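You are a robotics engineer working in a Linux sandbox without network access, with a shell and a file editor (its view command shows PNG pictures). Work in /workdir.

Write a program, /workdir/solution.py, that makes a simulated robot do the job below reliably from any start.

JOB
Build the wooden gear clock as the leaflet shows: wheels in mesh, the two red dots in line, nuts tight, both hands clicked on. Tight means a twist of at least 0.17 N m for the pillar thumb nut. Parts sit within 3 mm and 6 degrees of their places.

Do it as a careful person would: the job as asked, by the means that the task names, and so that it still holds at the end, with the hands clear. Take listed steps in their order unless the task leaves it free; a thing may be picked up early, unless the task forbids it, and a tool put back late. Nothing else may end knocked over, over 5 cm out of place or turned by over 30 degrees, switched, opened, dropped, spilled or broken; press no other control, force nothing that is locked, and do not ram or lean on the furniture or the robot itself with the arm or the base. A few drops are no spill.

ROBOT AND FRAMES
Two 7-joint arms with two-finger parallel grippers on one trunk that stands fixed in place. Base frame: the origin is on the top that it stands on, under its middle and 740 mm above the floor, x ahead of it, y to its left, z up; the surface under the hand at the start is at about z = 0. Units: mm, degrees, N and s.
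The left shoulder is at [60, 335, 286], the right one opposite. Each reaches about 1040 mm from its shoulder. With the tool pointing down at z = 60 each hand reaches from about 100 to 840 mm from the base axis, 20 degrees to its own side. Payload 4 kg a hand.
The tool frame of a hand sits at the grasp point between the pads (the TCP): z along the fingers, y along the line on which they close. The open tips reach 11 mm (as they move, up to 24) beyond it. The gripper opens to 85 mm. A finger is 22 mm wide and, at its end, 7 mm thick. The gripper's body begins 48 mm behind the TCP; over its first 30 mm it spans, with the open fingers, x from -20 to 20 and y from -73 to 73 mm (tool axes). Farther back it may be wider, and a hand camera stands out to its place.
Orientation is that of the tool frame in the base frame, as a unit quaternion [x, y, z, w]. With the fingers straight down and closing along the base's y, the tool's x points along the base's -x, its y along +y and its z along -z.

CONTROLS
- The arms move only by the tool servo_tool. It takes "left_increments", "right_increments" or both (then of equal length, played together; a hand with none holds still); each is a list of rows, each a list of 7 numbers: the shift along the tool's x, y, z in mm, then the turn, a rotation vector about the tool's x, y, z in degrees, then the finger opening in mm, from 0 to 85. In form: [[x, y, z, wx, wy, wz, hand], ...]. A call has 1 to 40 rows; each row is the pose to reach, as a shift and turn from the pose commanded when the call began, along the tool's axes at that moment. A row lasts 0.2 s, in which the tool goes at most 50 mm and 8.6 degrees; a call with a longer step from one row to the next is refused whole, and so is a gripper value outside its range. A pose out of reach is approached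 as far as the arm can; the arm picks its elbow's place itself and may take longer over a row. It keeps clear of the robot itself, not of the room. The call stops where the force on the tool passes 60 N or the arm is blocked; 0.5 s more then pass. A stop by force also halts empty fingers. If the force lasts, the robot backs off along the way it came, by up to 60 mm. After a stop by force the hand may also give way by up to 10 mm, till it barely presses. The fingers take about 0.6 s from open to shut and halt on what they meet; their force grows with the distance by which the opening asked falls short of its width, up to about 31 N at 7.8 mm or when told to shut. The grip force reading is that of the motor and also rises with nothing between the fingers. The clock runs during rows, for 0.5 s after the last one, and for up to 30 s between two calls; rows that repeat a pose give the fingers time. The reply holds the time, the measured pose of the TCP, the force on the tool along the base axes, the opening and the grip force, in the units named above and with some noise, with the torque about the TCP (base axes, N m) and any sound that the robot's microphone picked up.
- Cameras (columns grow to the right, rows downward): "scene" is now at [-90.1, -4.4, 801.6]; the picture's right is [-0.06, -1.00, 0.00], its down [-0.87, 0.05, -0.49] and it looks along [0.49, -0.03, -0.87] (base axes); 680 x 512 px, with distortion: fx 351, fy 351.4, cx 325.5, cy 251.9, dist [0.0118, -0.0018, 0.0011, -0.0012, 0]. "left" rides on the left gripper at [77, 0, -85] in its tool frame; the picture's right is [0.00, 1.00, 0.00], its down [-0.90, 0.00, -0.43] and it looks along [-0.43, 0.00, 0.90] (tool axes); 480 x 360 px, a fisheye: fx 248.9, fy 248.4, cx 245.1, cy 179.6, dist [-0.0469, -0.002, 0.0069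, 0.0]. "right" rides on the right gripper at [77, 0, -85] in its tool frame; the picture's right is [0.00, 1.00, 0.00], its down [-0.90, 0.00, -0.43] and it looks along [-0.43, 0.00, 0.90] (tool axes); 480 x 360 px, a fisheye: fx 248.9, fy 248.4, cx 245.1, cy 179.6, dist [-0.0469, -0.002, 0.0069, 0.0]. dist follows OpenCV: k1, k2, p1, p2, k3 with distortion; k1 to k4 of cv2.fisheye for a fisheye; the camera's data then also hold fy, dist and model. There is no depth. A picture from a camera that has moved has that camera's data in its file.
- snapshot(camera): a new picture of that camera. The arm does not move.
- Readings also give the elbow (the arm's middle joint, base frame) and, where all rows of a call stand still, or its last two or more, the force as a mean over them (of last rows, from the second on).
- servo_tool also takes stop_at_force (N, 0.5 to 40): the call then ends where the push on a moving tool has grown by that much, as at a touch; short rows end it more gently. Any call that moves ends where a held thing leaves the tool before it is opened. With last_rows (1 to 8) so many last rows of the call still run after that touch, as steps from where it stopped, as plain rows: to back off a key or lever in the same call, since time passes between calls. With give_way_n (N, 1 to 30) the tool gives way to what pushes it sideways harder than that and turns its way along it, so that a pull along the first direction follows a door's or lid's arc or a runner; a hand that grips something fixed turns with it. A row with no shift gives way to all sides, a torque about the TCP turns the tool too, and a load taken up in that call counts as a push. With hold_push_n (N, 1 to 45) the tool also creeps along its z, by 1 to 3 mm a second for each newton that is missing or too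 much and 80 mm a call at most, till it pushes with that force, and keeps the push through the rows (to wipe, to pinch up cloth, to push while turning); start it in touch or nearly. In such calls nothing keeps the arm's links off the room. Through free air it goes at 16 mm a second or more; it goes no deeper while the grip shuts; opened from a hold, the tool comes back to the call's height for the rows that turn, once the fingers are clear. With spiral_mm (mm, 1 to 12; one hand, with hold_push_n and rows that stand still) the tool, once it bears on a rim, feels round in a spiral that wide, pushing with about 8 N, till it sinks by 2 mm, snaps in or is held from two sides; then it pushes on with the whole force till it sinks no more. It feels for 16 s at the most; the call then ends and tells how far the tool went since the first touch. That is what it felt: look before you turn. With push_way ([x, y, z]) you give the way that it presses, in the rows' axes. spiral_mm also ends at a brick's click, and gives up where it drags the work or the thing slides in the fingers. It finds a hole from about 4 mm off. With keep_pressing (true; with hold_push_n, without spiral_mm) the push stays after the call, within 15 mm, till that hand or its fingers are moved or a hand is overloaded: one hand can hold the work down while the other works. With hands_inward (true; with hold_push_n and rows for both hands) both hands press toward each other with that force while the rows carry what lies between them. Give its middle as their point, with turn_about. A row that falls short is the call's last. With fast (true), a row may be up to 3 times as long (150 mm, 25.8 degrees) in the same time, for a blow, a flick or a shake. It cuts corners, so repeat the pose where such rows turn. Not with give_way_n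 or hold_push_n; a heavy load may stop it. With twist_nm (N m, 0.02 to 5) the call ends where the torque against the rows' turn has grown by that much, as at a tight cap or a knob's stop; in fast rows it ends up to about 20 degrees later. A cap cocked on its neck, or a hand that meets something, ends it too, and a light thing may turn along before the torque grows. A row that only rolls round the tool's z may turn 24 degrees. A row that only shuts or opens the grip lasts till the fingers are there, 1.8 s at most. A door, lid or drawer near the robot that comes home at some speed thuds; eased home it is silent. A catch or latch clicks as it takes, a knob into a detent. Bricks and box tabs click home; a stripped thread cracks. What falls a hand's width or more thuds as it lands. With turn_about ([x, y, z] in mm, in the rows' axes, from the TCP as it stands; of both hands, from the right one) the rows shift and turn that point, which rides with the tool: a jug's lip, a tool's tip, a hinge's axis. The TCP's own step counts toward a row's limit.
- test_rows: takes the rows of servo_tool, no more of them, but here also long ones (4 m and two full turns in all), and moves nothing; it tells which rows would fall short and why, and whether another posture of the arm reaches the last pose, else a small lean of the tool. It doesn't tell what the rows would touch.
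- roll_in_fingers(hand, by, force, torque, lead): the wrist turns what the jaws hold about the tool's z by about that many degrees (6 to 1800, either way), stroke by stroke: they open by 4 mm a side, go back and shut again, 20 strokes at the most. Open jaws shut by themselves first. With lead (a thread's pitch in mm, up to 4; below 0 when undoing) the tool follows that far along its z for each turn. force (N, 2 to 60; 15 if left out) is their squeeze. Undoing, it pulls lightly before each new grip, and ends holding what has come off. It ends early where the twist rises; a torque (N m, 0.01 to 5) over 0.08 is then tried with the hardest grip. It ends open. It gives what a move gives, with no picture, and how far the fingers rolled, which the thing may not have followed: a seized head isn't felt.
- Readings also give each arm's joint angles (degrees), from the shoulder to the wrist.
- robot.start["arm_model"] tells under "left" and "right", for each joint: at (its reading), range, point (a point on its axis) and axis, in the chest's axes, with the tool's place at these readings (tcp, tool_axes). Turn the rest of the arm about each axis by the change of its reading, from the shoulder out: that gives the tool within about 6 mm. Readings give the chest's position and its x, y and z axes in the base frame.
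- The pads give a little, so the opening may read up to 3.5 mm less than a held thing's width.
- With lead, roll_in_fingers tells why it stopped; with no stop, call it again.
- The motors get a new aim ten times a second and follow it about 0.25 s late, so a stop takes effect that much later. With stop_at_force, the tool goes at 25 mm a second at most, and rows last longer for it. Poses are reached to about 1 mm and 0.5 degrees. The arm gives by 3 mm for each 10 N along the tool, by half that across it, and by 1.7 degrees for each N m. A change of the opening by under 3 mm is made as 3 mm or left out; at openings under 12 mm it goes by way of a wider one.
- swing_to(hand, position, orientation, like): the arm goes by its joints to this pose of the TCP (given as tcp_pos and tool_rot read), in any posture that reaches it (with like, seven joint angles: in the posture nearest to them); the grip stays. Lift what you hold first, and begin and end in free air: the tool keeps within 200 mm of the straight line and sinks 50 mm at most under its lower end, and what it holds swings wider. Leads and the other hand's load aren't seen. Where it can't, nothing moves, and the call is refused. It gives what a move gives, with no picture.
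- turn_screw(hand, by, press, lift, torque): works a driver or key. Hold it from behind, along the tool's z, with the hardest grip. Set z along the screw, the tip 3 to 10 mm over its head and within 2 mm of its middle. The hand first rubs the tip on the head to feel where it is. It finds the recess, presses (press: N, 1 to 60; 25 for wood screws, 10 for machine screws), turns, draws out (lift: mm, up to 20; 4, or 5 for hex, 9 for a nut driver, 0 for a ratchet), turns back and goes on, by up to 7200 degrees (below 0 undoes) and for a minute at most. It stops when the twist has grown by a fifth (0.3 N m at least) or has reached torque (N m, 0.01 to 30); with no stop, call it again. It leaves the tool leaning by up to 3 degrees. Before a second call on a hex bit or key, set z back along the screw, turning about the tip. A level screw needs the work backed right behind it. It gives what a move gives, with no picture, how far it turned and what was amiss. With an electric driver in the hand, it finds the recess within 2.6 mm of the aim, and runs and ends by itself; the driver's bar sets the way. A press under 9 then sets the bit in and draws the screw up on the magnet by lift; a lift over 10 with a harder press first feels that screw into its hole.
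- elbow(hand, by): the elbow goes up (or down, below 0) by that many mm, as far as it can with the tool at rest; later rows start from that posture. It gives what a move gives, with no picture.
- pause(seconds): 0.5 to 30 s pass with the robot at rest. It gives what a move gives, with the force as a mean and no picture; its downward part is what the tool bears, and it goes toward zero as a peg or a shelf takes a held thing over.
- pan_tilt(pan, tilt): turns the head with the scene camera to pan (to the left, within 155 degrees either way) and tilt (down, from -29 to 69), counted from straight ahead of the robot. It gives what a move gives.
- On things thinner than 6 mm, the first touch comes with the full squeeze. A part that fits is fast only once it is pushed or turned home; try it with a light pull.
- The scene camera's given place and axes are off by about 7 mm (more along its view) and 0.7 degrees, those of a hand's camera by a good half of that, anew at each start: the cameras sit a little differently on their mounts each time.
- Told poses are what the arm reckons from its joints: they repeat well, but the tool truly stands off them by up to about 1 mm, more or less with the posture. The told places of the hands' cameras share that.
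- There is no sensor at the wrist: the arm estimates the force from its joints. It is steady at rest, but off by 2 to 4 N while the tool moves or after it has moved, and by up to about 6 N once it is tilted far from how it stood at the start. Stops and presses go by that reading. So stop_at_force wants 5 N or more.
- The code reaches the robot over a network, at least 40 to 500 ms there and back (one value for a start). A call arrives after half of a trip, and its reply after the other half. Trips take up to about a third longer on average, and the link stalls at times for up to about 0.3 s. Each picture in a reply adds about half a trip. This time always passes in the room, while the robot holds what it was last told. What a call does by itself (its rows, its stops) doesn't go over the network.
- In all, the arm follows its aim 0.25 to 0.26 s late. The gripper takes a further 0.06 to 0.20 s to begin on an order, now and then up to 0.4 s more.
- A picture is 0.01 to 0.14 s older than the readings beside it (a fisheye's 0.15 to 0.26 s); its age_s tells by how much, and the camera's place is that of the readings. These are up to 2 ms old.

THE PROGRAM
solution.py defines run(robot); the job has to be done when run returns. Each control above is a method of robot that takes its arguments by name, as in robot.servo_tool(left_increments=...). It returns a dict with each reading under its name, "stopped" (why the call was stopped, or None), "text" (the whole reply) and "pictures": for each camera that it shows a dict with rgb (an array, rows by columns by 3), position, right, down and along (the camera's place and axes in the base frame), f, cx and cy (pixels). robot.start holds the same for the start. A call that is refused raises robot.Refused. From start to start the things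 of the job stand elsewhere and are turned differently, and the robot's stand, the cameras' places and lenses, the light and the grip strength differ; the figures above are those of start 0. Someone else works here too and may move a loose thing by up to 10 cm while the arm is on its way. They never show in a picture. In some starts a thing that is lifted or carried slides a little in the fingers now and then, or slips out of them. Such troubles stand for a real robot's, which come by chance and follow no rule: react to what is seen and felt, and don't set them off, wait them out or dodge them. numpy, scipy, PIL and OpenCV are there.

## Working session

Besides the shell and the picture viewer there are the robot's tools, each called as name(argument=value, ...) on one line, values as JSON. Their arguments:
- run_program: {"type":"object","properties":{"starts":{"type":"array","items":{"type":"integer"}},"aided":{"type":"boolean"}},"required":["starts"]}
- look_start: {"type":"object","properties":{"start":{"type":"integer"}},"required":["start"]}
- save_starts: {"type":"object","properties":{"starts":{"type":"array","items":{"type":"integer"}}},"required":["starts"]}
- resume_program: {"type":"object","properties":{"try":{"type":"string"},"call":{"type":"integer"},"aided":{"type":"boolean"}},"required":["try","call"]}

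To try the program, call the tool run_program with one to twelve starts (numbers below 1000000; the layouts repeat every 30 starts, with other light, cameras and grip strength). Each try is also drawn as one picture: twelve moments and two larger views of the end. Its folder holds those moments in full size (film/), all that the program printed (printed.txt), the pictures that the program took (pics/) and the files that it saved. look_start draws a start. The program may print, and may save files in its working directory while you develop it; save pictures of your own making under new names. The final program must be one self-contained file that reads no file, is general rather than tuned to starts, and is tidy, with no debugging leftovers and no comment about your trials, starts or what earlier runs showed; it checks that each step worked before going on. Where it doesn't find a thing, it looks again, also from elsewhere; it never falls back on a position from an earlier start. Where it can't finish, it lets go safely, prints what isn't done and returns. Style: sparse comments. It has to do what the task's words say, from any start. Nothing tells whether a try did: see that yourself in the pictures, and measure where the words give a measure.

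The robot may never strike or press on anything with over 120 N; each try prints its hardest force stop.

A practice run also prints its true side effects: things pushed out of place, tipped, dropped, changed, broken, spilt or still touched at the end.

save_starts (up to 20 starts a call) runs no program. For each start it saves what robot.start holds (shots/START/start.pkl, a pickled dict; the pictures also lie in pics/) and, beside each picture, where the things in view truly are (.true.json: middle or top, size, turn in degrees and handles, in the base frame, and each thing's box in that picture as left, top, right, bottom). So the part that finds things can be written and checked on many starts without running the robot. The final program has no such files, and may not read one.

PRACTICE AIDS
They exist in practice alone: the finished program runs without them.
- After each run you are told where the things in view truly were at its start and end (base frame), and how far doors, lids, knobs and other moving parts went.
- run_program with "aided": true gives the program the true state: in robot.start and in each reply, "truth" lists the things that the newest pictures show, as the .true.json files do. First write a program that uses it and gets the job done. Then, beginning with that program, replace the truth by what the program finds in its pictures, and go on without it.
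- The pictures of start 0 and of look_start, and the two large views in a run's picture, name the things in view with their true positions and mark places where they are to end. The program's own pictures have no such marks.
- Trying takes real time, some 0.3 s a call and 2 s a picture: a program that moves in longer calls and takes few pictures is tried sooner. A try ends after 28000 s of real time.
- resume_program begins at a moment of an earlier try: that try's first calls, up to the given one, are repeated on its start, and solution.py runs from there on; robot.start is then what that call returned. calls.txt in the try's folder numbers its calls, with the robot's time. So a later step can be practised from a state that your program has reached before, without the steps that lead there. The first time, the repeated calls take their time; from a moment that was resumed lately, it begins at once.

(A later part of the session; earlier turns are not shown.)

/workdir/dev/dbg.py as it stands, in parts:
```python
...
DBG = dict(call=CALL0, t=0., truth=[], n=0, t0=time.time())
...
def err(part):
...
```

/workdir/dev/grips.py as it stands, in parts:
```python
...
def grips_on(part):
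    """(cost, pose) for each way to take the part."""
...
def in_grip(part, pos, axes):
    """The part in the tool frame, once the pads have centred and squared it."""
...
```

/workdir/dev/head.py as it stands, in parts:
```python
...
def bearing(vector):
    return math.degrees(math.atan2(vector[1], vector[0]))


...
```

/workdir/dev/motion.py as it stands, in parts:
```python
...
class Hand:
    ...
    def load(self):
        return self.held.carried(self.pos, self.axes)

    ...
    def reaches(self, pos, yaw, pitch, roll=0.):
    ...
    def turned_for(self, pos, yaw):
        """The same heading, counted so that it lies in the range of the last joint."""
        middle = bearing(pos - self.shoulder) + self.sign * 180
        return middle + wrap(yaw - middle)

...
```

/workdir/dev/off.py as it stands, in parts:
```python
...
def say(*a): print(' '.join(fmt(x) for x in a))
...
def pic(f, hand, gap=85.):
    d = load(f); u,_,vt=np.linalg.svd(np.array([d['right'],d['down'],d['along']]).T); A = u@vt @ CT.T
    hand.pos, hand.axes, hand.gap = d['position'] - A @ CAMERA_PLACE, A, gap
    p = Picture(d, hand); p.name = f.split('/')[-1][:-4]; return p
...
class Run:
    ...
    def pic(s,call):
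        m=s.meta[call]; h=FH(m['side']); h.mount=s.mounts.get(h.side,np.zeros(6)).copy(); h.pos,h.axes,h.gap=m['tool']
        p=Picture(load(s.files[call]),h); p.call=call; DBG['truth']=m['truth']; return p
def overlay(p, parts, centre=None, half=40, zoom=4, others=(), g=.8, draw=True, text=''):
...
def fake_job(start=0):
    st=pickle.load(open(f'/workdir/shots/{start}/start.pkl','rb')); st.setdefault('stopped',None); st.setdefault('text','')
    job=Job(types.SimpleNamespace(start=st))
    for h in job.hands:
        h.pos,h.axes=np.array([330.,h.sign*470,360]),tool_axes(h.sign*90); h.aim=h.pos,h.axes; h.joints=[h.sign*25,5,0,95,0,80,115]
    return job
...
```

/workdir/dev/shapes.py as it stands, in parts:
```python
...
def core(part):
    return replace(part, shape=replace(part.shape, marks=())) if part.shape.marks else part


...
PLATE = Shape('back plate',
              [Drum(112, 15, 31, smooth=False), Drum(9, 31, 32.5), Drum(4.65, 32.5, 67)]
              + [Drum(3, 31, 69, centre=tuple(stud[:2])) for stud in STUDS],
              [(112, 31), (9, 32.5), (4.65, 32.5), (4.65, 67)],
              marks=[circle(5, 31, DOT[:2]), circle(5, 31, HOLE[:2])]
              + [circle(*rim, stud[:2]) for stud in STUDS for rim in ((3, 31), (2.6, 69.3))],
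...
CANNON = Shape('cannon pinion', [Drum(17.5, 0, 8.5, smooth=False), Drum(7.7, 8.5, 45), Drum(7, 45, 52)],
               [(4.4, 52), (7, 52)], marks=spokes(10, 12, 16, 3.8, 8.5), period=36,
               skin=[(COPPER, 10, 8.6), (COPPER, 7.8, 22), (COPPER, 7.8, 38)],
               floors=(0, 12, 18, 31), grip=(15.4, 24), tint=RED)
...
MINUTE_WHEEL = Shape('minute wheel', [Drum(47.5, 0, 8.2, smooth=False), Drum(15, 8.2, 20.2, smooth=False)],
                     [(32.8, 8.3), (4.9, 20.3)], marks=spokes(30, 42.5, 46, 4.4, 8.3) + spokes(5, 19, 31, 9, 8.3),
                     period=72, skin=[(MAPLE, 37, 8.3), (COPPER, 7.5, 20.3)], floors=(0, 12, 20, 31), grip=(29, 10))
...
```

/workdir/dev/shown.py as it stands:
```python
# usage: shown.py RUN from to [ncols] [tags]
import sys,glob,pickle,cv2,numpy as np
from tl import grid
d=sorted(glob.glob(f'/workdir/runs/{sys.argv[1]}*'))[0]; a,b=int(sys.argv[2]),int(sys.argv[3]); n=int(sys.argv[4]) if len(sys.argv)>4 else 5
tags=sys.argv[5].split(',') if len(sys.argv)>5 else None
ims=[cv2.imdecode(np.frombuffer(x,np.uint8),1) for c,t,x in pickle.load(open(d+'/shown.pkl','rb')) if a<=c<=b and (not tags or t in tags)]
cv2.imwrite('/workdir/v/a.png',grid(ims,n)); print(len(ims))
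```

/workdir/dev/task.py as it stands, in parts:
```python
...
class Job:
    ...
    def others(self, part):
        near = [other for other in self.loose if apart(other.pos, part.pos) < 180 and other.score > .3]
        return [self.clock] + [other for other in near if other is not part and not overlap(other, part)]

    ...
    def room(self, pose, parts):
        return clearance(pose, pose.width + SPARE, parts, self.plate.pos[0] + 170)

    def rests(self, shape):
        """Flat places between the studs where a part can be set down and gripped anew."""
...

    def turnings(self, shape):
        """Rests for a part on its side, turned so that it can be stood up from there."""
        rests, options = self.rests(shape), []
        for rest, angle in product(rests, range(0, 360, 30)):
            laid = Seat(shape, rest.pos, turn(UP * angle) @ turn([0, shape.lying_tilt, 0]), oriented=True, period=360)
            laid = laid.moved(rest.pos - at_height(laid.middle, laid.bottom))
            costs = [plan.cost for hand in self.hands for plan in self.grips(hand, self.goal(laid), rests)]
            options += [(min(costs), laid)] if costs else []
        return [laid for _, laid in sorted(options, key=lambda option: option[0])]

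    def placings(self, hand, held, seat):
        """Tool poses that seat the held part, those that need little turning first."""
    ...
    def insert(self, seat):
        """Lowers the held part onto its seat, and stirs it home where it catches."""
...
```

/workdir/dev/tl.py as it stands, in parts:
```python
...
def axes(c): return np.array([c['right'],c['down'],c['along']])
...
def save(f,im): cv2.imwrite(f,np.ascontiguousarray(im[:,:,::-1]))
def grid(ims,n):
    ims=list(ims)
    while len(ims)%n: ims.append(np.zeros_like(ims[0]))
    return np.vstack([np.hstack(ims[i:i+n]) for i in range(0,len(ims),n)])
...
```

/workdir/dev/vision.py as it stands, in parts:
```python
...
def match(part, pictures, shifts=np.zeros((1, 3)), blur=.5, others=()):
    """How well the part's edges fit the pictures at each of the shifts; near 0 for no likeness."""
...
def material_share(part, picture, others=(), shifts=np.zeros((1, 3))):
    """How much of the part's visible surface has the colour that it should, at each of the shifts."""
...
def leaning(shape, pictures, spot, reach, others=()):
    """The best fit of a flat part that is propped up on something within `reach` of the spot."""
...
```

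```bash
cd /workdir; awk '$1>=473 && $1<=600' runs/031_start68/log.txt | grep -v "~" | cut -c1-200 | head -40; python3 dev/shown.py 031_start68 520 600 5 inspect hover
```

```text
473 730s TROUBLE ring pillar it slipped out of the fingers
484 745s    stock ring pillar [380.3 -110.7 13.0] 1.68 0.69 ERR[-0.70 0.30 1.00] T0
484 745s    stock ring pillar [230.8 -188.4 11.1] 87.2 0.62 ERR[-1.20 0.60 3.10] T90
492 758s inspected right ring pillar [380.7 -110.9 0.07] 0.00 -0.01 0.75 [0.75] ERR[-0.30 0.10 0.10] T0
493 758s grip right 0.00 [380.7 -110.9 31.0] -60.0 0.00 0.00 17.2 to seat
500 766s hover [0.35 -1.00 -1.48] 0.74 ERR[0.00 -0.90 -1.40] T0
502 771s closed 17.9 [-0.04 0.26 -0.22] [-0.60 0.00 0.50] J [46 37 17 118 -22 27 107]
504 772s    offset -0.50 0.57 0.57 0.57
504 772s in hand [-0.11 0.00 30.7] [-0.00 0.00 0.00] [0.00 0.00 0.02] 0.55 ERR[0.10 0.20 -1.40] T0
510 779s    offset -0.50 0.60 0.60 0.57
510 779s in hand [-0.11 0.00 30.7] [-0.00 0.00 -0.00] [-0.00 0.00 0.01] 0.57 ERR[-0.20 -0.40 -1.70] T0
510 779s    plate [0.39 0.23 0.00] -0.12 0.70 ERR[0.20 -0.10 0.10] T0 S0.2
510 779s    near [-0.45 0.58 0.00] 0.37
514 784s    offset -1.00 0.60 0.60 0.54
514 784s in hand [-0.11 0.00 30.7] [-0.00 0.00 -0.00] [-0.00 0.00 0.01] 0.54 ERR[0.10 0.10 -1.20] T0
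514 784s    plate [0.32 -0.74 0.00] -0.03 0.65 ERR[0.00 -0.30 0.10] T0 S0.2
516 789s    rise [0.74 -0.31 35.9] [-0.50 -1.60 0.50] True
516 789s    rise [0.74 -0.31 35.9] [-0.50 -1.60 0.50] True
517 793s    rise [0.24 -0.11 21.1] [0.80 -0.10 1.40] False
518 798s    rise [-0.51 -0.08 -1.45] [1.20 0.80 1.00] False
524 805s    plate [0.66 0.35 0.00] 0.55 0.71 ERR[0.40 -0.20 0.10] T0 S-0.3
524 805s seated? [-0.28 -0.08 -0.34] 0.00 -0.00 0.40 ERR[0.20 0.30 -0.20] T0
524 805s DONE ring pillar
524 805s == step 6 ring pillar real 2131
532 814s inspected right ring pillar [242.3 -194.9 9.20] 90.9 -96.4 0.68 [0.24 0.68] ERR[-0.10 0.10 1.00] T90
533 814s grip right 74.7 [248.9 -198.6 27.4] -29.7 -45.0 0.00 17.2 to rest T0
540 826s hover [0.07 0.12 -1.89] 0.71 ERR[-0.10 0.10 -0.90] T90
541 829s    oops the fingers came down on something
543 833s TROUBLE ring pillar the fingers came down on something
551 841s    stock ring pillar [232.0 -189.2 7.95] 92.0 0.65 ERR[0.00 -0.20 -0.00] T90
551 841s    spare ring pillar [455.8 -331.2 16.6] 57.4 0.26 ERR[160.8 -208.2 -26.4] T0
561 860s inspected left ring pillar [242.3 -195.0 9.05] 91.1 -29.3 0.67 [0.22 0.67] ERR[0.10 0.20 0.80] T90
562 860s grip left 88.4 [246.1 -197.3 28.7] -31.4 -30.0 0.00 17.2 to rest T0
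565 868s hover [-0.13 0.03 -0.03] 0.70 ERR[0.00 0.40 0.80] T90
566 872s    oops the fingers came down on something
568 876s TROUBLE ring pillar the fingers came down on something
578 890s    stock ring pillar [231.5 -188.9 9.19] 91.2 0.65 ERR[-0.50 0.10 1.20] T90
586 901s inspected right ring pillar [241.8 -194.5 9.83] 90.4 -108.2 0.67 [0.22 0.67] ERR[-0.60 0.50 1.70] T90
587 901s grip right 114.0 [248.4 -198.3 28.3] -30.0 -45.0 0.00 17.2 to rest T0
594 912s hover [0.32 -0.18 -2.98] 0.73 ERR[-0.30 0.30 -1.20] T90
6
```

View /workdir/v/a.png

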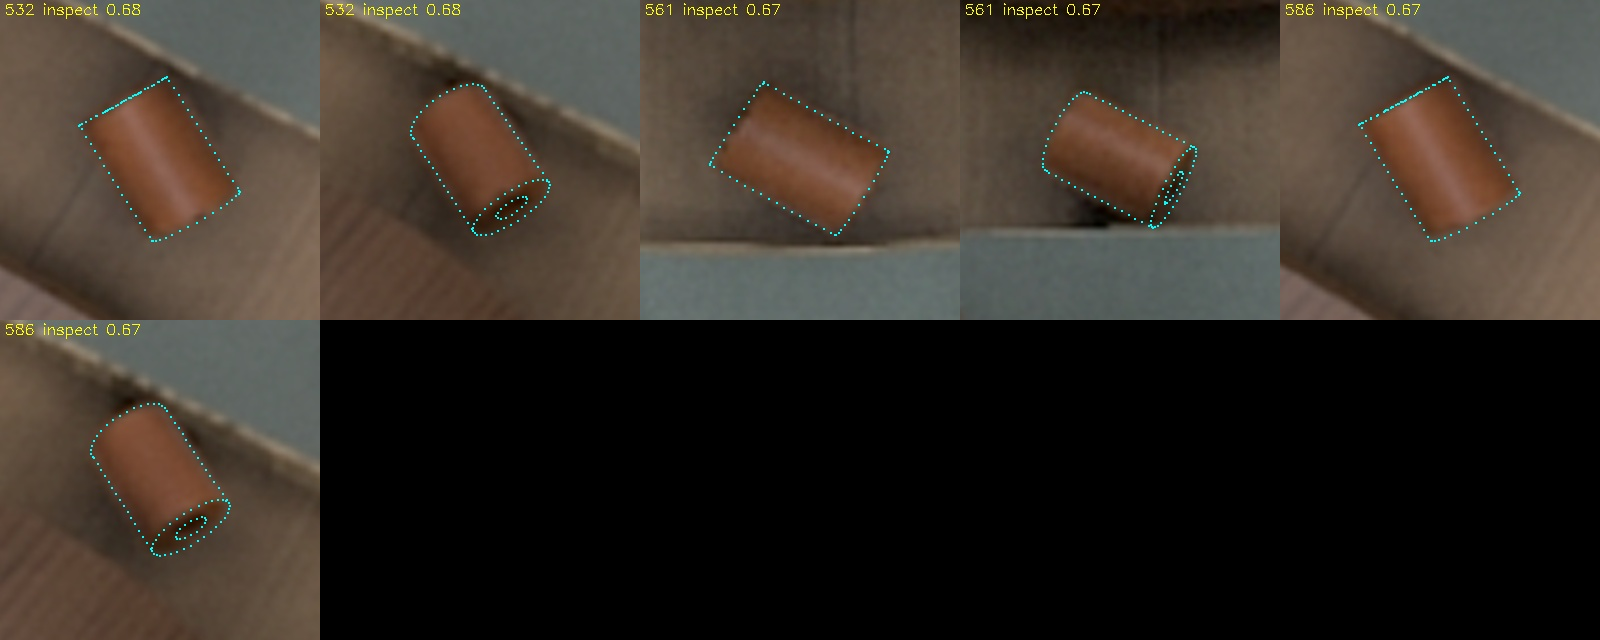

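```bash
cd /workdir; awk '$1>=116 && $1<=340' runs/031_start77/log.txt | grep -v "~" | grep -E "inspected|TROUBLE|seated|stock" | cut -c1-170 | head -12;  awk '$1>=489 && $1<=550' runs/031_start77/log.txt | grep -v "~" | cut -c1-200 | head -14; python3 - <<'E'
import sys; sys.path.insert(0,'/workdir/dev')
from off import *
ims=[]
for run,lo,tag in (('031_start77',495,'inspect'),('031_start55',110,'inspect'),('031_start80',250,'inspect'),('031_start64',280,'inspect'),('031_start91',1076,'seated'),('031_start93',275,'seated')):
    r=Run(run); c=[c for c in r.cases if c['call']>lo and c['tag'] in (tag,'inspect')][0]
    p=r.pic(c['call']); ims.append(overlay(p,[c['part']],half=100,zoom=2.2,g=.7,text='%s %d %s %.2f'%(run,c['call'],c['tag'],c['part'].score)))
save('/workdir/v/a.png',grid(ims,3))
E
```

```text
118 202s TROUBLE cannon pinion it slipped out of the fingers
126 210s    stock cannon pinion [274.3 287.0 4.05] 117.4 0.31 ERR[-14.7 198.0 -54.9] T0 S-1.0
134 229s inspected left cannon pinion [374.9 263.4 33.7] 111.7 -131.1 0.22 [0.05 0.13 0.06 0.09 0.06 0.22 0.15 0.14 0.14 0.12] ERR[102.6 191.9 -34.9] T0 S6.9
194 338s    stock cannon pinion [398.9 281.2 20.3] 120.4 0.36 ERR[109.9 192.2 -38.7] T0 S-2.3
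202 375s inspected left cannon pinion [296.3 298.5 46.1] 132.2 79.6 0.21 [0.06 0.19 0.10 0.21 0.15 0.15 0.13 0.08] ERR[1.70 191.1 -30.4] T0 S1.6
228 417s    stock cannon pinion [357.6 -132.6 28.3] 131.3 0.41 ERR[68.6 -221.6 -30.7] T0 S-10.5
236 438s inspected right cannon pinion [482.9 -194.1 33.0] 113.6 -98.2 0.31 [0.02 0.14 0.22 0.10 0.18 0.31] ERR[202.4 -260.9 -36.4] T0 S3.8
244 454s inspected right cannon pinion [250.1 -74.0 61.1] 138.6 179.9 0.58 [0.07 0.22 0.13 0.11 0.07 0.58 0.40 0.36 0.25 0.23 0.19 0.18 0.13] ERR[-21.7 -163.4 -17.4] T0 S
252 475s inspected right cannon pinion [487.9 -148.4 27.7] 97.9 101.3 0.28 [0.09 0.19 0.14 0.18 0.11 0.28] ERR[200.1 -263.1 -34.8] T0 S-12.7
260 492s inspected right cannon pinion [227.1 -149.7 61.9] 142.6 -178.4 0.51 [0.02 0.16 0.17 0.11 0.07 0.51 0.31 0.31 0.28 0.18 0.18] ERR[-46.2 -236.9 -17.7] T0 S-4.4
268 511s inspected right cannon pinion [251.5 -170.1 57.8] 141.9 -60.3 0.35 [0.06 0.34 0.06 0.19 0.13 0.35 0.33 0.24] ERR[-44.9 -244.9 -21.7] T0 S5.7
294 546s    stock cannon pinion [412.5 281.6 30.4] 131.5 0.28 ERR[123.5 192.6 -28.6] T0 S5.9
489 911s TROUBLE arbor pin it slipped out of the fingers
497 918s    stock arbor pin [267.6 228.6 12.8] 131.9 0.45 ERR[-0.40 -0.40 -1.20] T128
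505 936s inspected left arbor pin [258.4 238.2 25.2] 131.4 139.6 0.54 [0.30 0.54] ERR[-0.40 -0.50 -0.50] T128
506 936s grip left 191.9 [276.7 218.8 29.4] 133.4 5.00 0.00 9.30 to rest T101
513 948s hover [-0.03 0.63 -0.54] 0.56 ERR[-0.70 -0.10 -1.00] T128
514 952s    oops the fingers came down on something
516 956s TROUBLE arbor pin the fingers came down on something
524 964s    stock arbor pin [267.4 229.0 12.9] 133.1 0.50 ERR[0.40 0.00 -1.10] T128
534 986s inspected right arbor pin [258.0 239.2 26.4] 130.5 139.6 0.53 [0.32 0.53] ERR[-0.10 0.10 0.90] T128
535 986s grip right 174.2 [274.2 220.9 29.9] -48.6 0.00 0.00 9.30 to rest T101
542 996s hover [-0.07 -0.24 -0.93] 0.52 ERR[-0.10 -0.10 -0.00] T128
543 1000s    oops the fingers came down on something
545 1004s TROUBLE arbor pin the fingers came down on somethingTraceback (most recent call last):
  File "<stdin>", line 5, in <module>
IndexError: list index out of range
```

View /workdir/v/a.png

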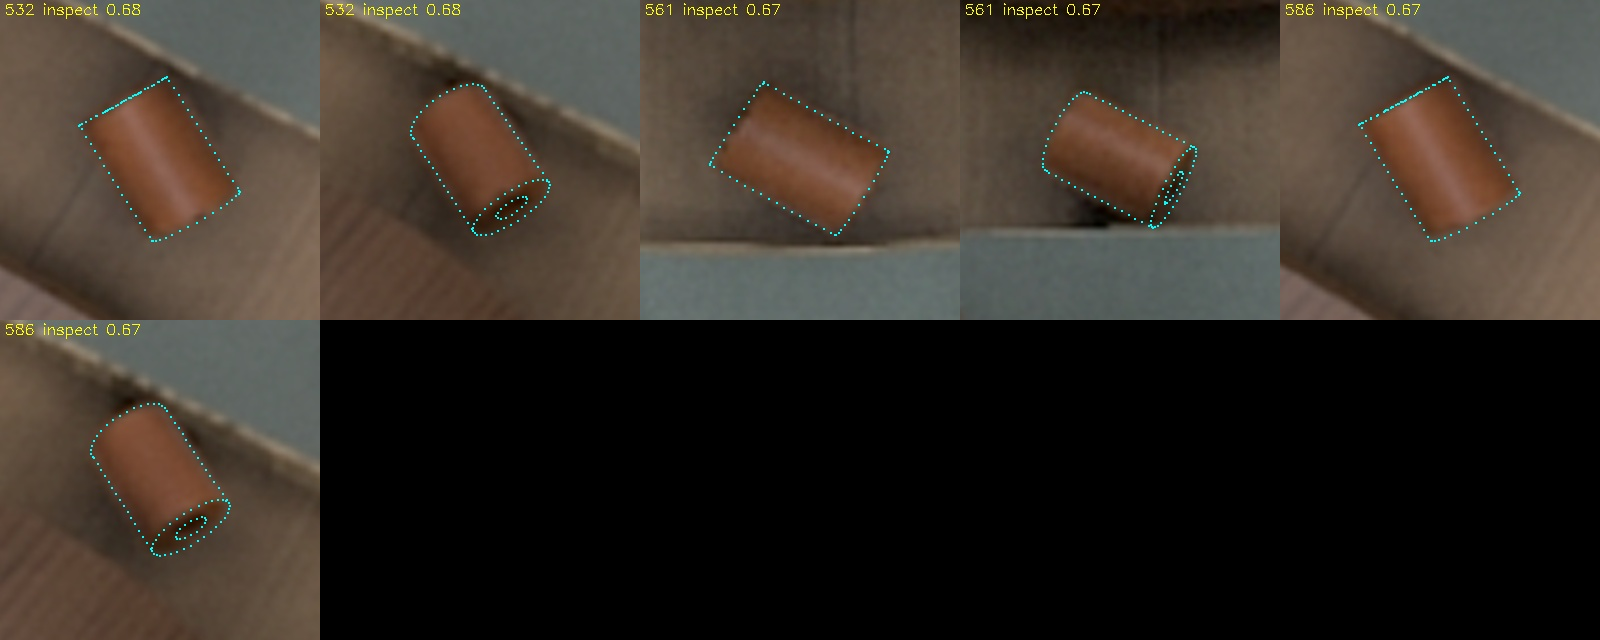

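```bash
cd /workdir; for r in 80 64; do awk '$1>=246 && $1<=330' runs/031_start$r/log.txt | grep -v "~" | grep -E "inspected|TROUBLE|seated|stock|propped|spare" | cut -c1-170 | head -7; done; awk '$1>=1074 && $1<=1150' runs/031_start91/log.txt | grep -v "~" | grep -E "inspected|TROUBLE|seated|stock|propped|spare" | cut -c1-170 | head -8; cat > dev/t31.py <<'E'
from off import *
def truthpic(run,lo,name,k=0,zoom=2.2,half=100):
    r=Run(run); ks=[c for c in sorted(r.meta) if c>lo]; p=r.pic(ks[k])
    T=[t for t in DBG['truth'] if name in t['name']]; t=min(T,key=lambda t:np.linalg.norm(np.array(t['centre'])-p.tool[0])) if T else None
    c=np.array(t['centre'],float) if t else p.tool[0]+p.tool[1]@[0,0,100]
    return overlay(p,[],centre=c,half=half,zoom=zoom,g=.7,text='%s %d %s'%(run,ks[k],t and (t['centre'],t['tilt'])))
if __name__=='__main__':
    ims=[truthpic(*a) for a in (('031_start77',500,'pin'),('031_start55',118,'cannon'),('031_start80',247,'minute'),('031_start80',247,'minute',1),('031_start64',275,'minute'),('031_start64',275,'minute',1),('031_start91',1076,'short'),('031_start91',1076,'short',1))]
    save('/workdir/v/a.png',grid(ims,4))
E
cd dev; python3 t31.py | head
```

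```text
247 372s TROUBLE minute wheel it slipped out of the fingers
259 383s    propped [277.5 41.0 35.3] 56.5 0.27 ERR[-5.50 2.00 -47.7] T36 S0.9
271 415s inspected left minute wheel [290.4 37.1 74.5] 39.3 -32.0 0.28 [0.12 0.11 0.10 0.12 0.28] ERR[1.70 1.00 -0.70] T36 S3.0
255 395s inspected left minute wheel [231.5 250.1 19.7] 0.00 -2.72 0.86 [0.86] ERR[0.50 0.10 -0.20] T0 S-2.7
275 420s TROUBLE minute wheel it slipped out of the fingers
1076 2147s TROUBLE short hand it slipped out of the fingers
1084 2155s    stock short hand [368.0 -302.7 18.6] 1.39 0.57 ERR[70.9 -289.4 -59.3] T43 S-45.5
1084 2155s    spare short hand [372.6 -255.3 10.7] 2.64 0.32 ERR[52.7 -256.2 -67.0] T43 S-150.2
1084 2155s    spare short hand [372.0 -246.4 19.3] 3.67 0.31 ERR[52.5 -247.4 -59.7] T43 S-148.9
1096 2192s inspected right short hand [365.9 -299.8 15.1] 0.00 -1.15 0.37 [0.37 0.13 0.37 0.12 0.39] ERR[68.9 -285.2 -59.9] T43 S-41.2
1108 2223s inspected right short hand [369.3 -307.1 5.10] 0.00 -7.34 0.37 [0.22 0.10 0.20 0.37 0.23] ERR[72.2 -294.3 -69.9] T43 S-47.3
1120 2252s inspected right short hand [365.5 -299.2 19.3] 0.00 -3.19 0.37 [0.37 0.16 0.35 0.14 0.39] ERR[68.5 -285.2 -55.7] T43 S-43.2
1120 2252s    propped [304.6 -22.9 65.8] 43.7 0.48 ERR[0.20 -0.10 -0.40] T43 S-1.2
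```

View /workdir/v/a.png

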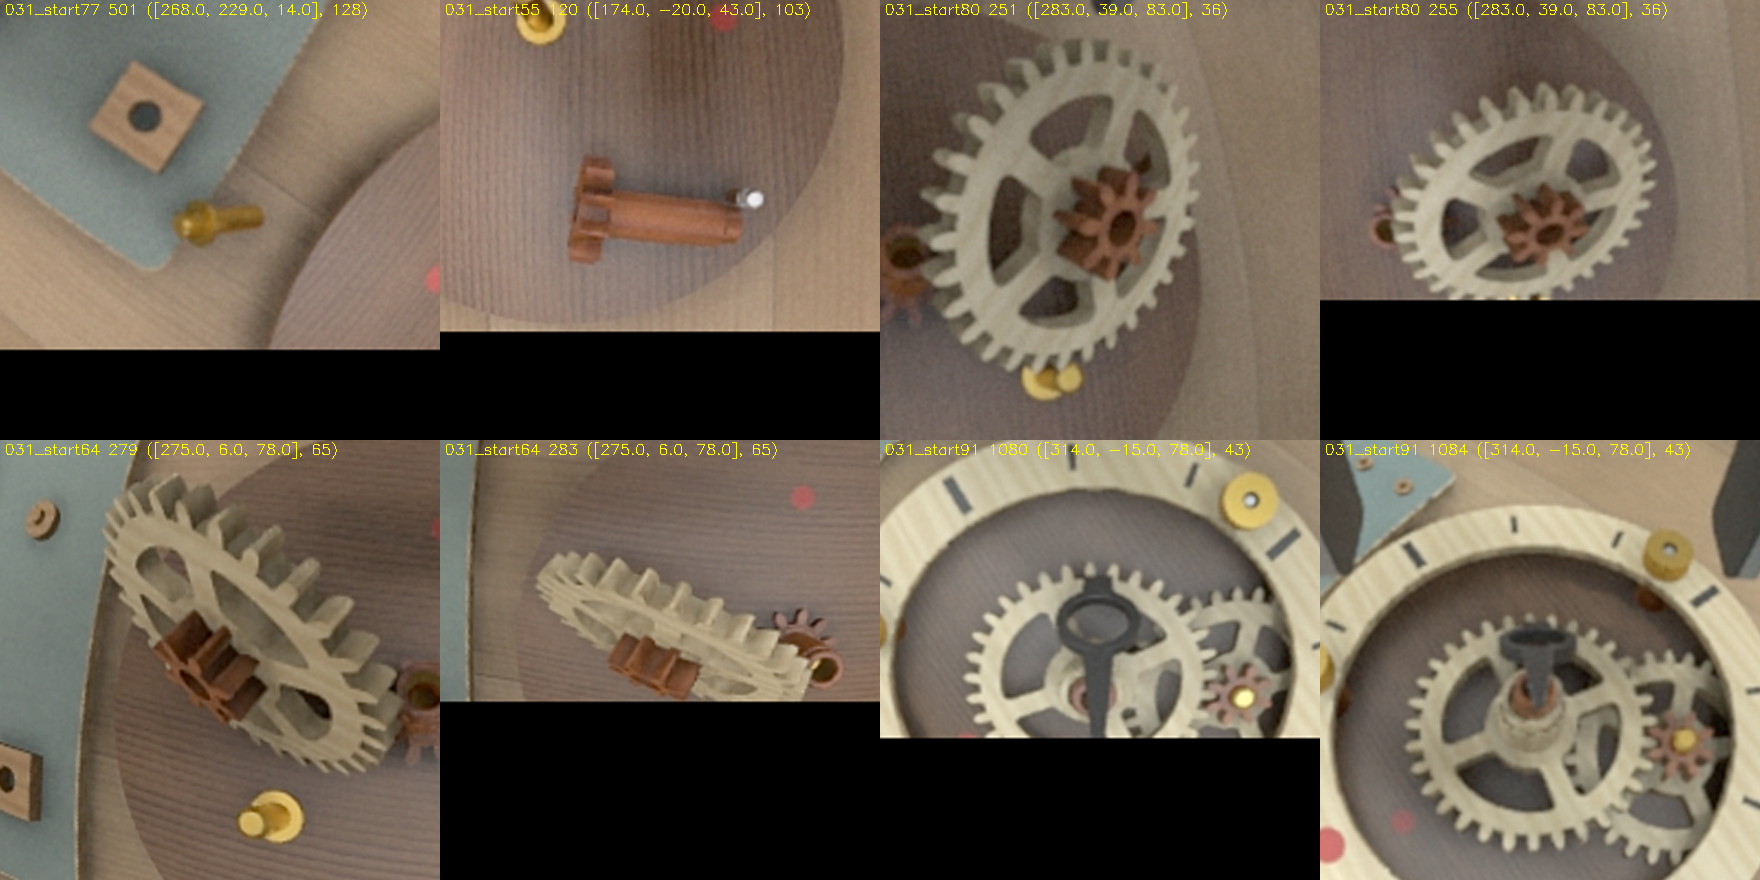

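```bash
cd /workdir; awk '$1>=1120' runs/031_start91/log.txt | grep -v "~" | grep -E "inspected|TROUBLE|seated|propped|grip|hover|closed|oops" | grep -v " 3[67][0-9]\.[0-9] -[23]" | cut -c1-190 | head -14; echo; awk '$1>=106' runs/031_start55/log.txt | cut -c1-170 | head -8; echo; awk '$1>=788 && $1<=1000' runs/031_start45/log.txt | grep -E "inspected|TROUBLE|seated|grip|closed|set down" | cut -c1-170 | head -30; grep -h "pillar.*T1[5-8][0-9]" runs/031*/log.txt | head -3 | cut -c1-170
```

```text
1120 2252s inspected right short hand [365.5 -299.2 19.3] 0.00 -3.19 0.37 [0.37 0.16 0.35 0.14 0.39] ERR[68.5 -285.2 -55.7] T43 S-43.2
1120 2252s    propped [304.6 -22.9 65.8] 43.7 0.48 ERR[0.20 -0.10 -0.40] T43 S-1.2
1132 2291s inspected right short hand [367.4 -302.2 15.3] 0.00 -6.35 0.47 [0.27 0.29 0.47 0.47 0.52] ERR[70.3 -289.0 -59.7] T43 S-46.3
1144 2323s inspected right short hand [365.6 -299.5 19.3] 0.00 -2.64 0.35 [0.35 0.34 0.23 0.13 0.36] ERR[68.6 -285.3 -55.7] T43 S-42.6
1172 2385s inspected right short hand [371.1 -306.8 4.73] 40.0 -5.26 0.36 [0.35 0.10 0.36 0.32 0.36] ERR[73.7 -291.4 -68.6] T43 S-45.3
1228 2498s inspected right short hand [370.0 -303.1 8.62] 0.00 -5.37 0.37 [0.37 0.16 0.37 0.11 0.34] ERR[73.0 -289.7 -66.4] T43 S-45.4
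1292 2622s inspected right short hand [371.5 -302.9 9.01] 0.00 -5.71 0.37 [0.35 0.12 0.37 0.21 0.35] ERR[74.5 -289.6 -66.0] T43 S-45.7
1318 2658s TROUBLE short hand it is not to be seen
1340 2720s inspected right short hand [365.8 -300.9 17.4] 0.00 2.73 0.36 [0.36 0.17 0.36 0.10 0.36] ERR[68.7 -285.1 -57.6] T43 S-37.3
1367 2736s    propped [365.1 -301.4 14.2] 19.9 0.38 ERR[67.7 -289.0 -66.4] T43 S-48.8
1379 2781s inspected right short hand [371.9 -303.0 8.57] 0.00 -5.39 0.38 [0.38 0.06 0.38 0.17 0.35] ERR[74.9 -289.6 -66.4] T43 S-45.4
1407 2848s inspected right short hand [365.7 -301.8 16.8] 0.00 3.82 0.36 [0.36 0.09 0.36 0.33 0.35] ERR[68.6 -285.7 -58.2] T43 S-36.2
1463 2965s inspected right short hand [370.3 -303.2 8.18] 0.00 -6.02 0.36 [0.36 0.11 0.36 0.18 0.34] ERR[73.2 -290.0 -66.8] T43 S-46.0
1471 2982s inspected right short hand [367.6 -303.2 13.9] 0.00 -6.41 0.46 [0.26 0.22 0.46 0.46] ERR[70.5 -290.1 -61.1] T43 S-46.4

106 209s TROUBLE cannon pinion it slipped out of the fingers
114 218s    stock cannon pinion [175.1 -20.7 43.8] 93.9 0.63 ERR[1.10 -0.70 0.80] T103 S-7.8
114 218s    spare cannon pinion [226.3 91.5 31.4] 127.5 0.26 ERR[52.3 111.5 -11.6] T103 S-16.1
124 243s inspected right cannon pinion [199.5 -23.2 51.1] 104.7 -1.98 0.77 [0.12 0.77] ERR[0.60 -0.10 1.50] T103 S6.0
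124 243s    oops the right hand cannot get at it
126 248s TROUBLE cannon pinion the right hand cannot get at it
136 266s inspected left cannon pinion [199.3 -23.7 47.5] 99.4 -20.8 0.73 [0.15 0.73] ERR[-0.10 -0.40 0.30] T103 S-12.8
136 266s    oops the left hand cannot get at it

788 1219s TROUBLE thumb nut it slipped out of the fingers
806 1237s inspected left thumb nut [245.4 24.7 32.5] 0.00 0.00 0.63 [0.63] ERR[0.40 -0.30 1.00] T180
807 1237s grip left 9.44 [245.4 24.7 58.3] 82.5 0.00 0.00 21.2 to seat
816 1247s closed 20.3 [-0.02 -0.02 -0.20] [1.40 -1.30 0.00] J [42 33 -22 122 25 30 14]
836 1266s seated? [0.29 0.07 5.28] 180.0 0.00 0.66 ERR[0.20 -0.30 0.30] T180
840 1270s seated? [-0.13 -0.01 4.98] 180.0 0.00 0.74 ERR[0.10 -0.20 0.00] T180
844 1277s seated? [0.21 -0.70 6.39] 180.0 0.00 0.60 ERR[-0.90 -0.90 1.40] T180
844 1277s TROUBLE thumb nut it has not gone home
848 1280s seated? [0.21 -0.65 6.28] 180.0 0.00 0.60 ERR[-0.90 -0.80 1.30] T180
852 1284s seated? [0.31 0.08 5.32] 180.0 0.00 0.65 ERR[0.20 -0.20 0.40] T180
856 1290s seated? [0.02 -0.21 6.58] 180.0 0.00 0.62 ERR[-0.90 -0.50 1.60] T180
864 1307s inspected left thumb nut [169.1 55.4 72.2] 180.0 3.49 0.73 [0.73 0.52] ERR[0.10 -0.60 0.70] T180
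865 1307s grip left 181.2 [163.2 46.6 89.4] 56.0 24.0 0.00 21.2 to rest T90
874 1324s closed 21.8 [0.10 -0.12 -0.17] [1.60 -0.50 0.50] J [57 40 -41 115 41 64 0]
878 1326s    oops it cannot be seated as it lies in the fingers
882 1334s TROUBLE thumb nut it cannot be seated as it lies in the fingers
886 1336s seated? [0.56 -0.32 5.49] 180.0 0.00 0.65 ERR[-0.10 -0.70 0.50] T180
890 1341s seated? [0.10 0.03 5.33] 180.0 -0.00 0.67 ERR[0.20 0.00 0.40] T180
894 1348s seated? [0.01 -0.19 6.52] 180.0 0.00 0.64 ERR[-1.20 -0.30 1.60] T180
904 1377s inspected right thumb nut [168.9 55.7 71.3] 180.0 3.51 0.65 [0.65 0.52] ERR[-0.10 -0.30 -0.20] T180
905 1377s grip right 181.1 [168.2 66.2 88.6] -86.5 24.0 0.00 21.2 to rest T90
914 1393s closed 21.1 [-0.21 -0.06 0.73] [1.10 2.10 3.90] J [64 48 -25 86 22 75 -3]
925 1408s set down [-0.14 0.12 -1.85] [-1.10 1.60 2.40] True -86.4 -66.0
935 1417s inspected right thumb nut [344.4 109.5 71.4] 89.0 85.4 0.67 [0.35 0.67] ERR[-0.00 0.00 0.50] T90
936 1417s grip right 85.9 [342.6 131.5 89.3] -85.3 25.0 0.00 21.2 to rest T0
945 1427s closed 20.3 [0.59 0.70 0.40] [-0.30 1.30 1.40] J [56 63 -25 53 31 92 16]
956 1442s set down [0.09 0.45 -0.95] [-3.50 -0.40 3.20] True -85.3 -63.9
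966 1451s inspected right thumb nut [344.2 114.9 61.2] 0.00 18.6 0.72 [0.72] ERR[0.20 -0.10 0.70] T0
967 1451s grip right 7.27 [344.2 114.9 87.0] -101.4 0.00 0.00 21.2 to seat
976 1460s closed 21.8 [0.33 -0.28 -0.43] [-1.80 2.20 2.40] J [42 46 -26 86 23 54 4]
```

```bash
cd /workdir; python3 - <<'E'
import json,glob
f=glob.glob('/workdir/shots/0/**/*scene*.true.json',recursive=True)[0]
T=json.load(open(f)); T=T if isinstance(T,list) else T.get('things',T)
for t in T: print({k:v for k,v in t.items() if k!='box'})
E
awk '$1>=824 && $1<=1040' runs/031_start73/log.txt | cut -c1-150 | awk '{k=$3 $4 $5; if(k!=p) print; p=k}' | head -12
```

```text
{'name': 'walnut back plate', 'centre': [304.0, 41.0, 35.0], 'size': [224.0, 224.0, 70.0], 'yaw': -94.0, 'tilt': 0, 'foot_top_z': [0.0, 70.0]}
{'name': 'brass arbor pin', 'centre': [290.0, 259.0, 30.0], 'size': [18.0, 18.0, 36.0], 'yaw': 39.0, 'tilt': 0, 'foot_top_z': [12.0, 48.0]}
{'name': 'cannon pinion', 'centre': [392.0, 240.0, 44.0], 'size': [35.0, 34.0, 52.0], 'yaw': -91.0, 'tilt': 0, 'foot_top_z': [18.0, 70.0]}
{'name': 'minute wheel', 'centre': [282.0, 352.0, 30.0], 'size': [95.0, 95.0, 20.0], 'yaw': -91.0, 'tilt': 0, 'foot_top_z': [20.0, 40.0]}
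{'name': 'hour wheel', 'centre': [404.0, 349.0, 38.0], 'size': [101.0, 101.0, 35.0], 'yaw': -91.0, 'tilt': 0, 'foot_top_z': [20.0, 55.0]}
{'name': 'chapter ring', 'centre': [403.0, -225.0, 23.0], 'size': [210.0, 210.0, 6.0], 'yaw': -90.0, 'tilt': 0, 'foot_top_z': [20.0, 26.0]}
{'name': 'ring pillar', 'centre': [221.0, -156.0, 24.0], 'size': [17.0, 17.0, 24.0], 'yaw': 38.0, 'tilt': 0, 'foot_top_z': [12.0, 36.0]}
{'name': 'ring pillar', 'centre': [248.0, -205.0, 27.0], 'size': [17.0, 17.0, 24.0], 'yaw': -90.0, 'tilt': 0, 'foot_top_z': [15.0, 39.0]}
{'name': 'ring pillar', 'centre': [248.0, -285.0, 27.0], 'size': [17.0, 17.0, 24.0], 'yaw': -90.0, 'tilt': 0, 'foot_top_z': [15.0, 39.0]}
{'name': 'pillar thumb nut', 'centre': [265.0, -170.0, 18.0], 'size': [22.0, 22.0, 11.0], 'yaw': 178.0, 'tilt': 0, 'foot_top_z': [12.0, 23.0]}
{'name': 'pillar thumb nut', 'centre': [248.0, -245.0, 21.0], 'size': [22.0, 22.0, 11.0], 'yaw': -90.0, 'tilt': 0, 'foot_top_z': [15.0, 26.0]}
{'name': 'pillar thumb nut', 'centre': [237.0, -373.0, 6.0], 'size': [22.0, 22.0, 11.0], 'yaw': 92.0, 'tilt': 0, 'foot_top_z': [0.0, 11.0]}
{'name': 'short black pointer', 'centre': [388.0, -199.0, 23.0], 'size': [31.0, 82.0, 6.0], 'yaw': -90.0, 'tilt': 0, 'foot_top_z': [20.0, 26.0]}
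{'name': 'long black pointer', 'centre': [404.0, -251.0, 23.0], 'size': [21.0, 106.0, 6.0], 'yaw': -90.0, 'tilt': 0, 'foot_top_z': [20.0, 26.0]}
{'name': 'gear clock leaflet', 'centre': [593.0, 129.0, 133.0], 'size': [420.0, 193.0, 265.0], 'yaw': -88.0, 'tilt': 0, 'foot_top_z': [0.0, 265.0]}
{'name': 'chapter ring board', 'centre': [363.0, -225.0, 12.0], 'size': [240.0, 290.0, 24.0], 'yaw': -90.0, 'tilt': 0, 'foot_top_z': [0.0, 24.0]}
824 1253s TROUBLE thumb nut the left hand cannot get at it
829 1256s    ~ (row 2: the arm would meet the other arm; short by 20.0 mm and 8.0 deg
830 1256s    ~ (row 1: the arm would meet the other arm; short by 9.0 mm and 1.0 degr
831 1256s    ~ (row 2: the arm would meet the other arm; short by 12.0 mm and 7.0 deg
832 1256s    ~ (row 1: the arm would meet the other arm; short by 10.0 mm and 2.0 deg
833 1256s    ~ (row 2: the arm would meet the other arm; short by 8.0 mm and 6.0 degr
837 1256s    ~ (row 1: the arm would meet the robot's body; short by 8.0 mm and 3.0 d
841 1260s inspected left thumb nut [141.6 -358.0 1.66] 0.00 -0.00 0.75 [0.75] ERR[-0.40 -0.00 1.20] T0
842 1260s    ~ (row 1: the arm would meet the other arm; short by 10.0 mm and 7.0 deg
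857 1260s    ~ (row 24: the arm would meet the other arm; short by 3.0 mm and 3.0 deg
860 1260s    ~ (row 23: the arm would meet the other arm; short by 7.0 mm and 6.0 deg
861 1260s    ~ (row 18: the arm would meet the other arm; short by 14.0 mm and 348.0 
```

```bash
cd /workdir/dev; cat > t32.py <<'E'
from off import *
import time
ims=[]
for run,ks,spot in (('031_start80',(251,255),[283,39,83.]),('031_start80',(263,267,271),[283,39,83.]),('031_start64',(279,283),[275,6,78.])):
    r=Run(run); ks=[k for k in ks if k in r.meta] or print(sorted(r.meta)[40:60])
    P=[r.pic(k) for k in ks]; clock=[c for c in r.cases if c['others'] and c['others'][0].shape.name=='back plate' and c['call']<ks[0]][-1]['others'][0]
    t=time.time(); f=leaning(MINUTE_WHEEL,P,np.array(spot),20,[clock])
    say(run,ks,f.middle,f.tilt,f.score,[match(f,[p])[0] for p in P],[match(core(f),[p])[0] for p in P],[material_share(f,p)[0] for p in P],err(f),time.time()-t)
    ims+=[overlay(p,[f],centre=np.array(spot),half=100,zoom=2.2,g=.7) for p in P]
save('/workdir/v/a.png',grid(ims,4))
E
python3 t32.py | cut -c1-250
```

```text
031_start80 [251 255] [283.0 39.1 84.1] 33.5 0.52 [0.48 0.54] [0.45 0.52] [0.95 0.96] ERR[-0.00 0.10 1.10] T36 S5.8 3.31
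031_start80 [263 267 271] [283.3 38.8 82.9] 36.1 0.80 [0.83 0.76 0.77] [0.71 0.69 0.68] [1.00 1.00 1.00] ERR[0.30 -0.20 -0.10] T36 S6.1 5.08
031_start64 [279 283] [275.1 4.96 77.7] 61.0 0.22 [0.26 0.15] [0.22 0.21] [0.92 0.85] ERR[0.10 -1.00 -0.30] T65 S-7.8 3.24
```

View /workdir/v/a.png

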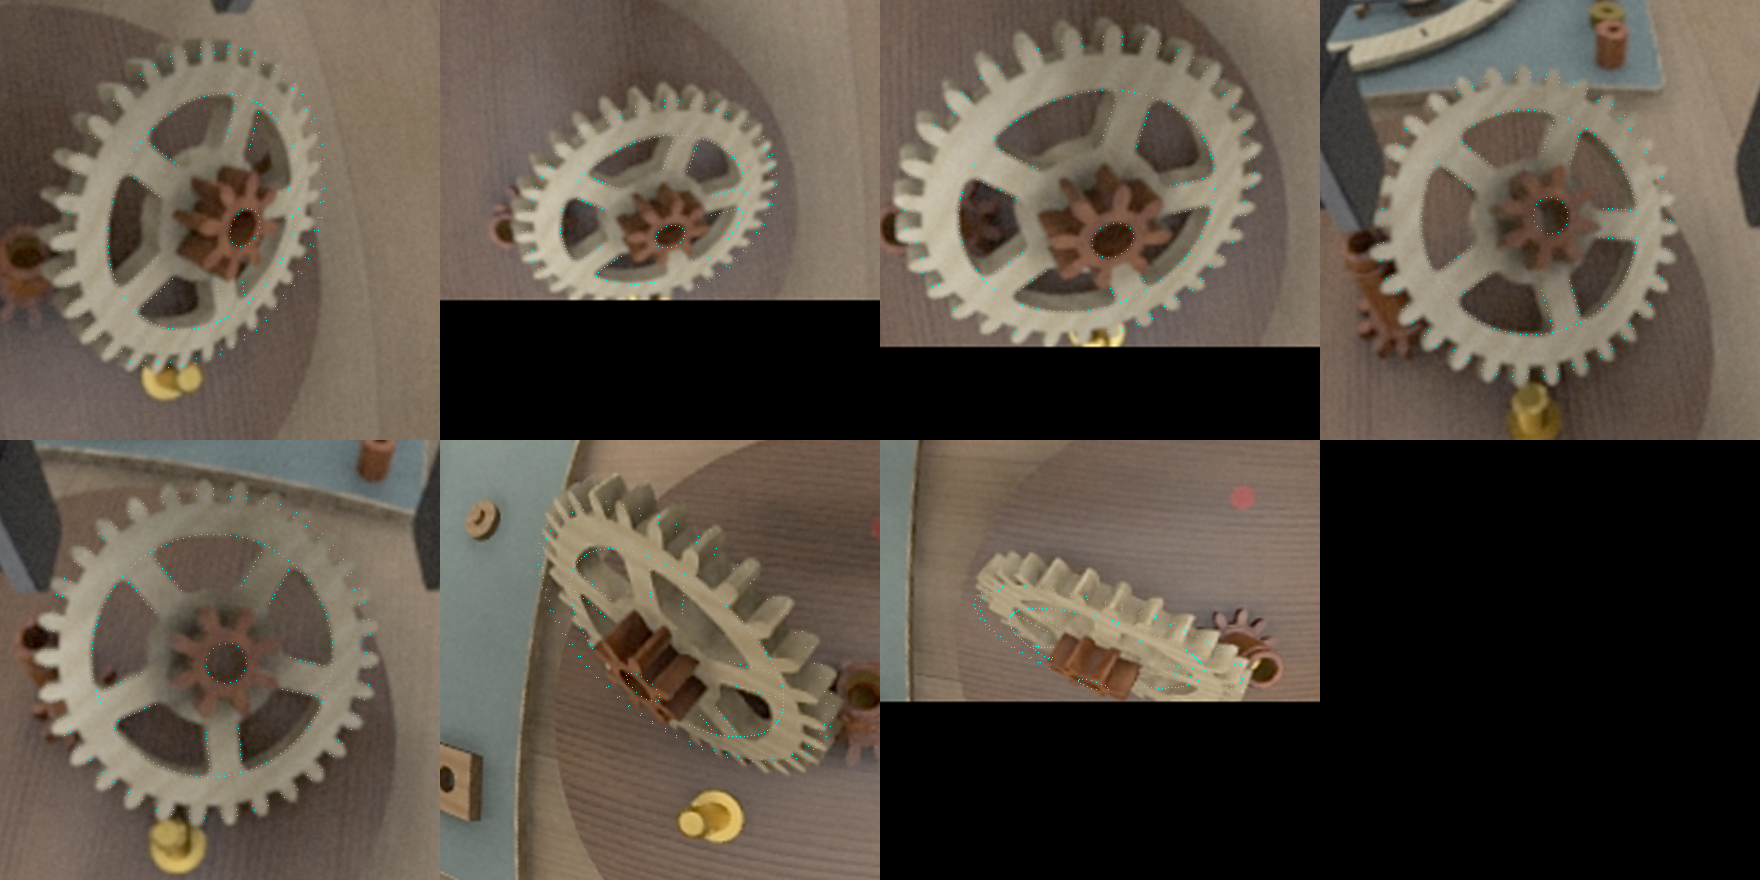

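```bash
cd /workdir/dev; cat > t33.py <<'E'
from t26 import *
def case(run,call):
    r=Run(run); c=[c for c in r.cases if c['tag']=='inspect' and c['call']==call][0]; n=int(run.split('start')[1])%30
    job=fake_job(n); job.plate=replace(c['others'][0],shape=PLATE); job.built=c['built']; job.loose=list(c['others'][1:])
    return job,c['part'],r.pic(call)
if __name__=='__main__':
    job,part,p=case('031_start55',124)
    print(part.middle,part.axes[:,2],job.plate.pos,job.plate.spin)
    print('turnings',[(t.pos.round(),round(bearing(t.axes[:,2]))) for t in job.turnings(CANNON)])
    for h in job.hands:
        for cost,pose in grips_on(part):
            pose.yaw=h.turned_for(pose.pos,pose.yaw)
            if round(pose.pitch)%15==0:
                held=in_grip(part,pose.pos,pose.axes)
                print(h.side,round(pose.yaw),round(pose.pitch),'reach',h.reaches(pose.pos,pose.yaw,pose.pitch,pose.roll),'room %.1f'%job.room(pose,job.others(part)),[any(job.placings(h,held,t)) for t in job.rests(CANNON)])
E
python3 t33.py | cut -c1-200
```

```text
[174.57 -20.13  44.47] [-0.96  0.12 -0.25] [216.45 -90.06   0.09] -177.88440099395578
turnings [(array([90., 43., 50.]), -120), (array([ -8., -55.,  50.]), -120), (array([ -8., -99.,  50.]), 120), (array([99., 33., 50.]), -150), (array([99.,  8., 50.]), 150), (array([55., 33., 50.]), -
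left 173 -60 reach True room -0.5 [True, True]
left 173 -45 reach True room -0.6 [True, True]
left 173 -30 reach True room -0.5 [False, False]
left 173 -15 reach True room -0.6 [False, False]
left 173 0 reach True room -0.4 [False, False]
left 173 15 reach True room -0.5 [False, False]
left -7 -15 reach True room -0.5 [False, False]
left -7 0 reach True room -0.4 [False, False]
left -7 15 reach True room -0.6 [False, False]
left -7 30 reach True room -0.5 [False, False]
right -187 -60 reach True room -0.5 [True, True]
right -187 -45 reach True room -0.6 [True, True]
right -187 -30 reach True room -0.5 [False, False]
right -187 -15 reach True room -0.6 [False, False]
right -187 0 reach True room -0.4 [False, False]
right -187 15 reach True room -0.5 [False, False]
right -7 -15 reach True room -0.5 [False, False]
right -7 0 reach True room -0.4 [False, False]
right -7 15 reach True room -0.6 [False, False]
right -7 30 reach True room -0.5 [False, False]
```

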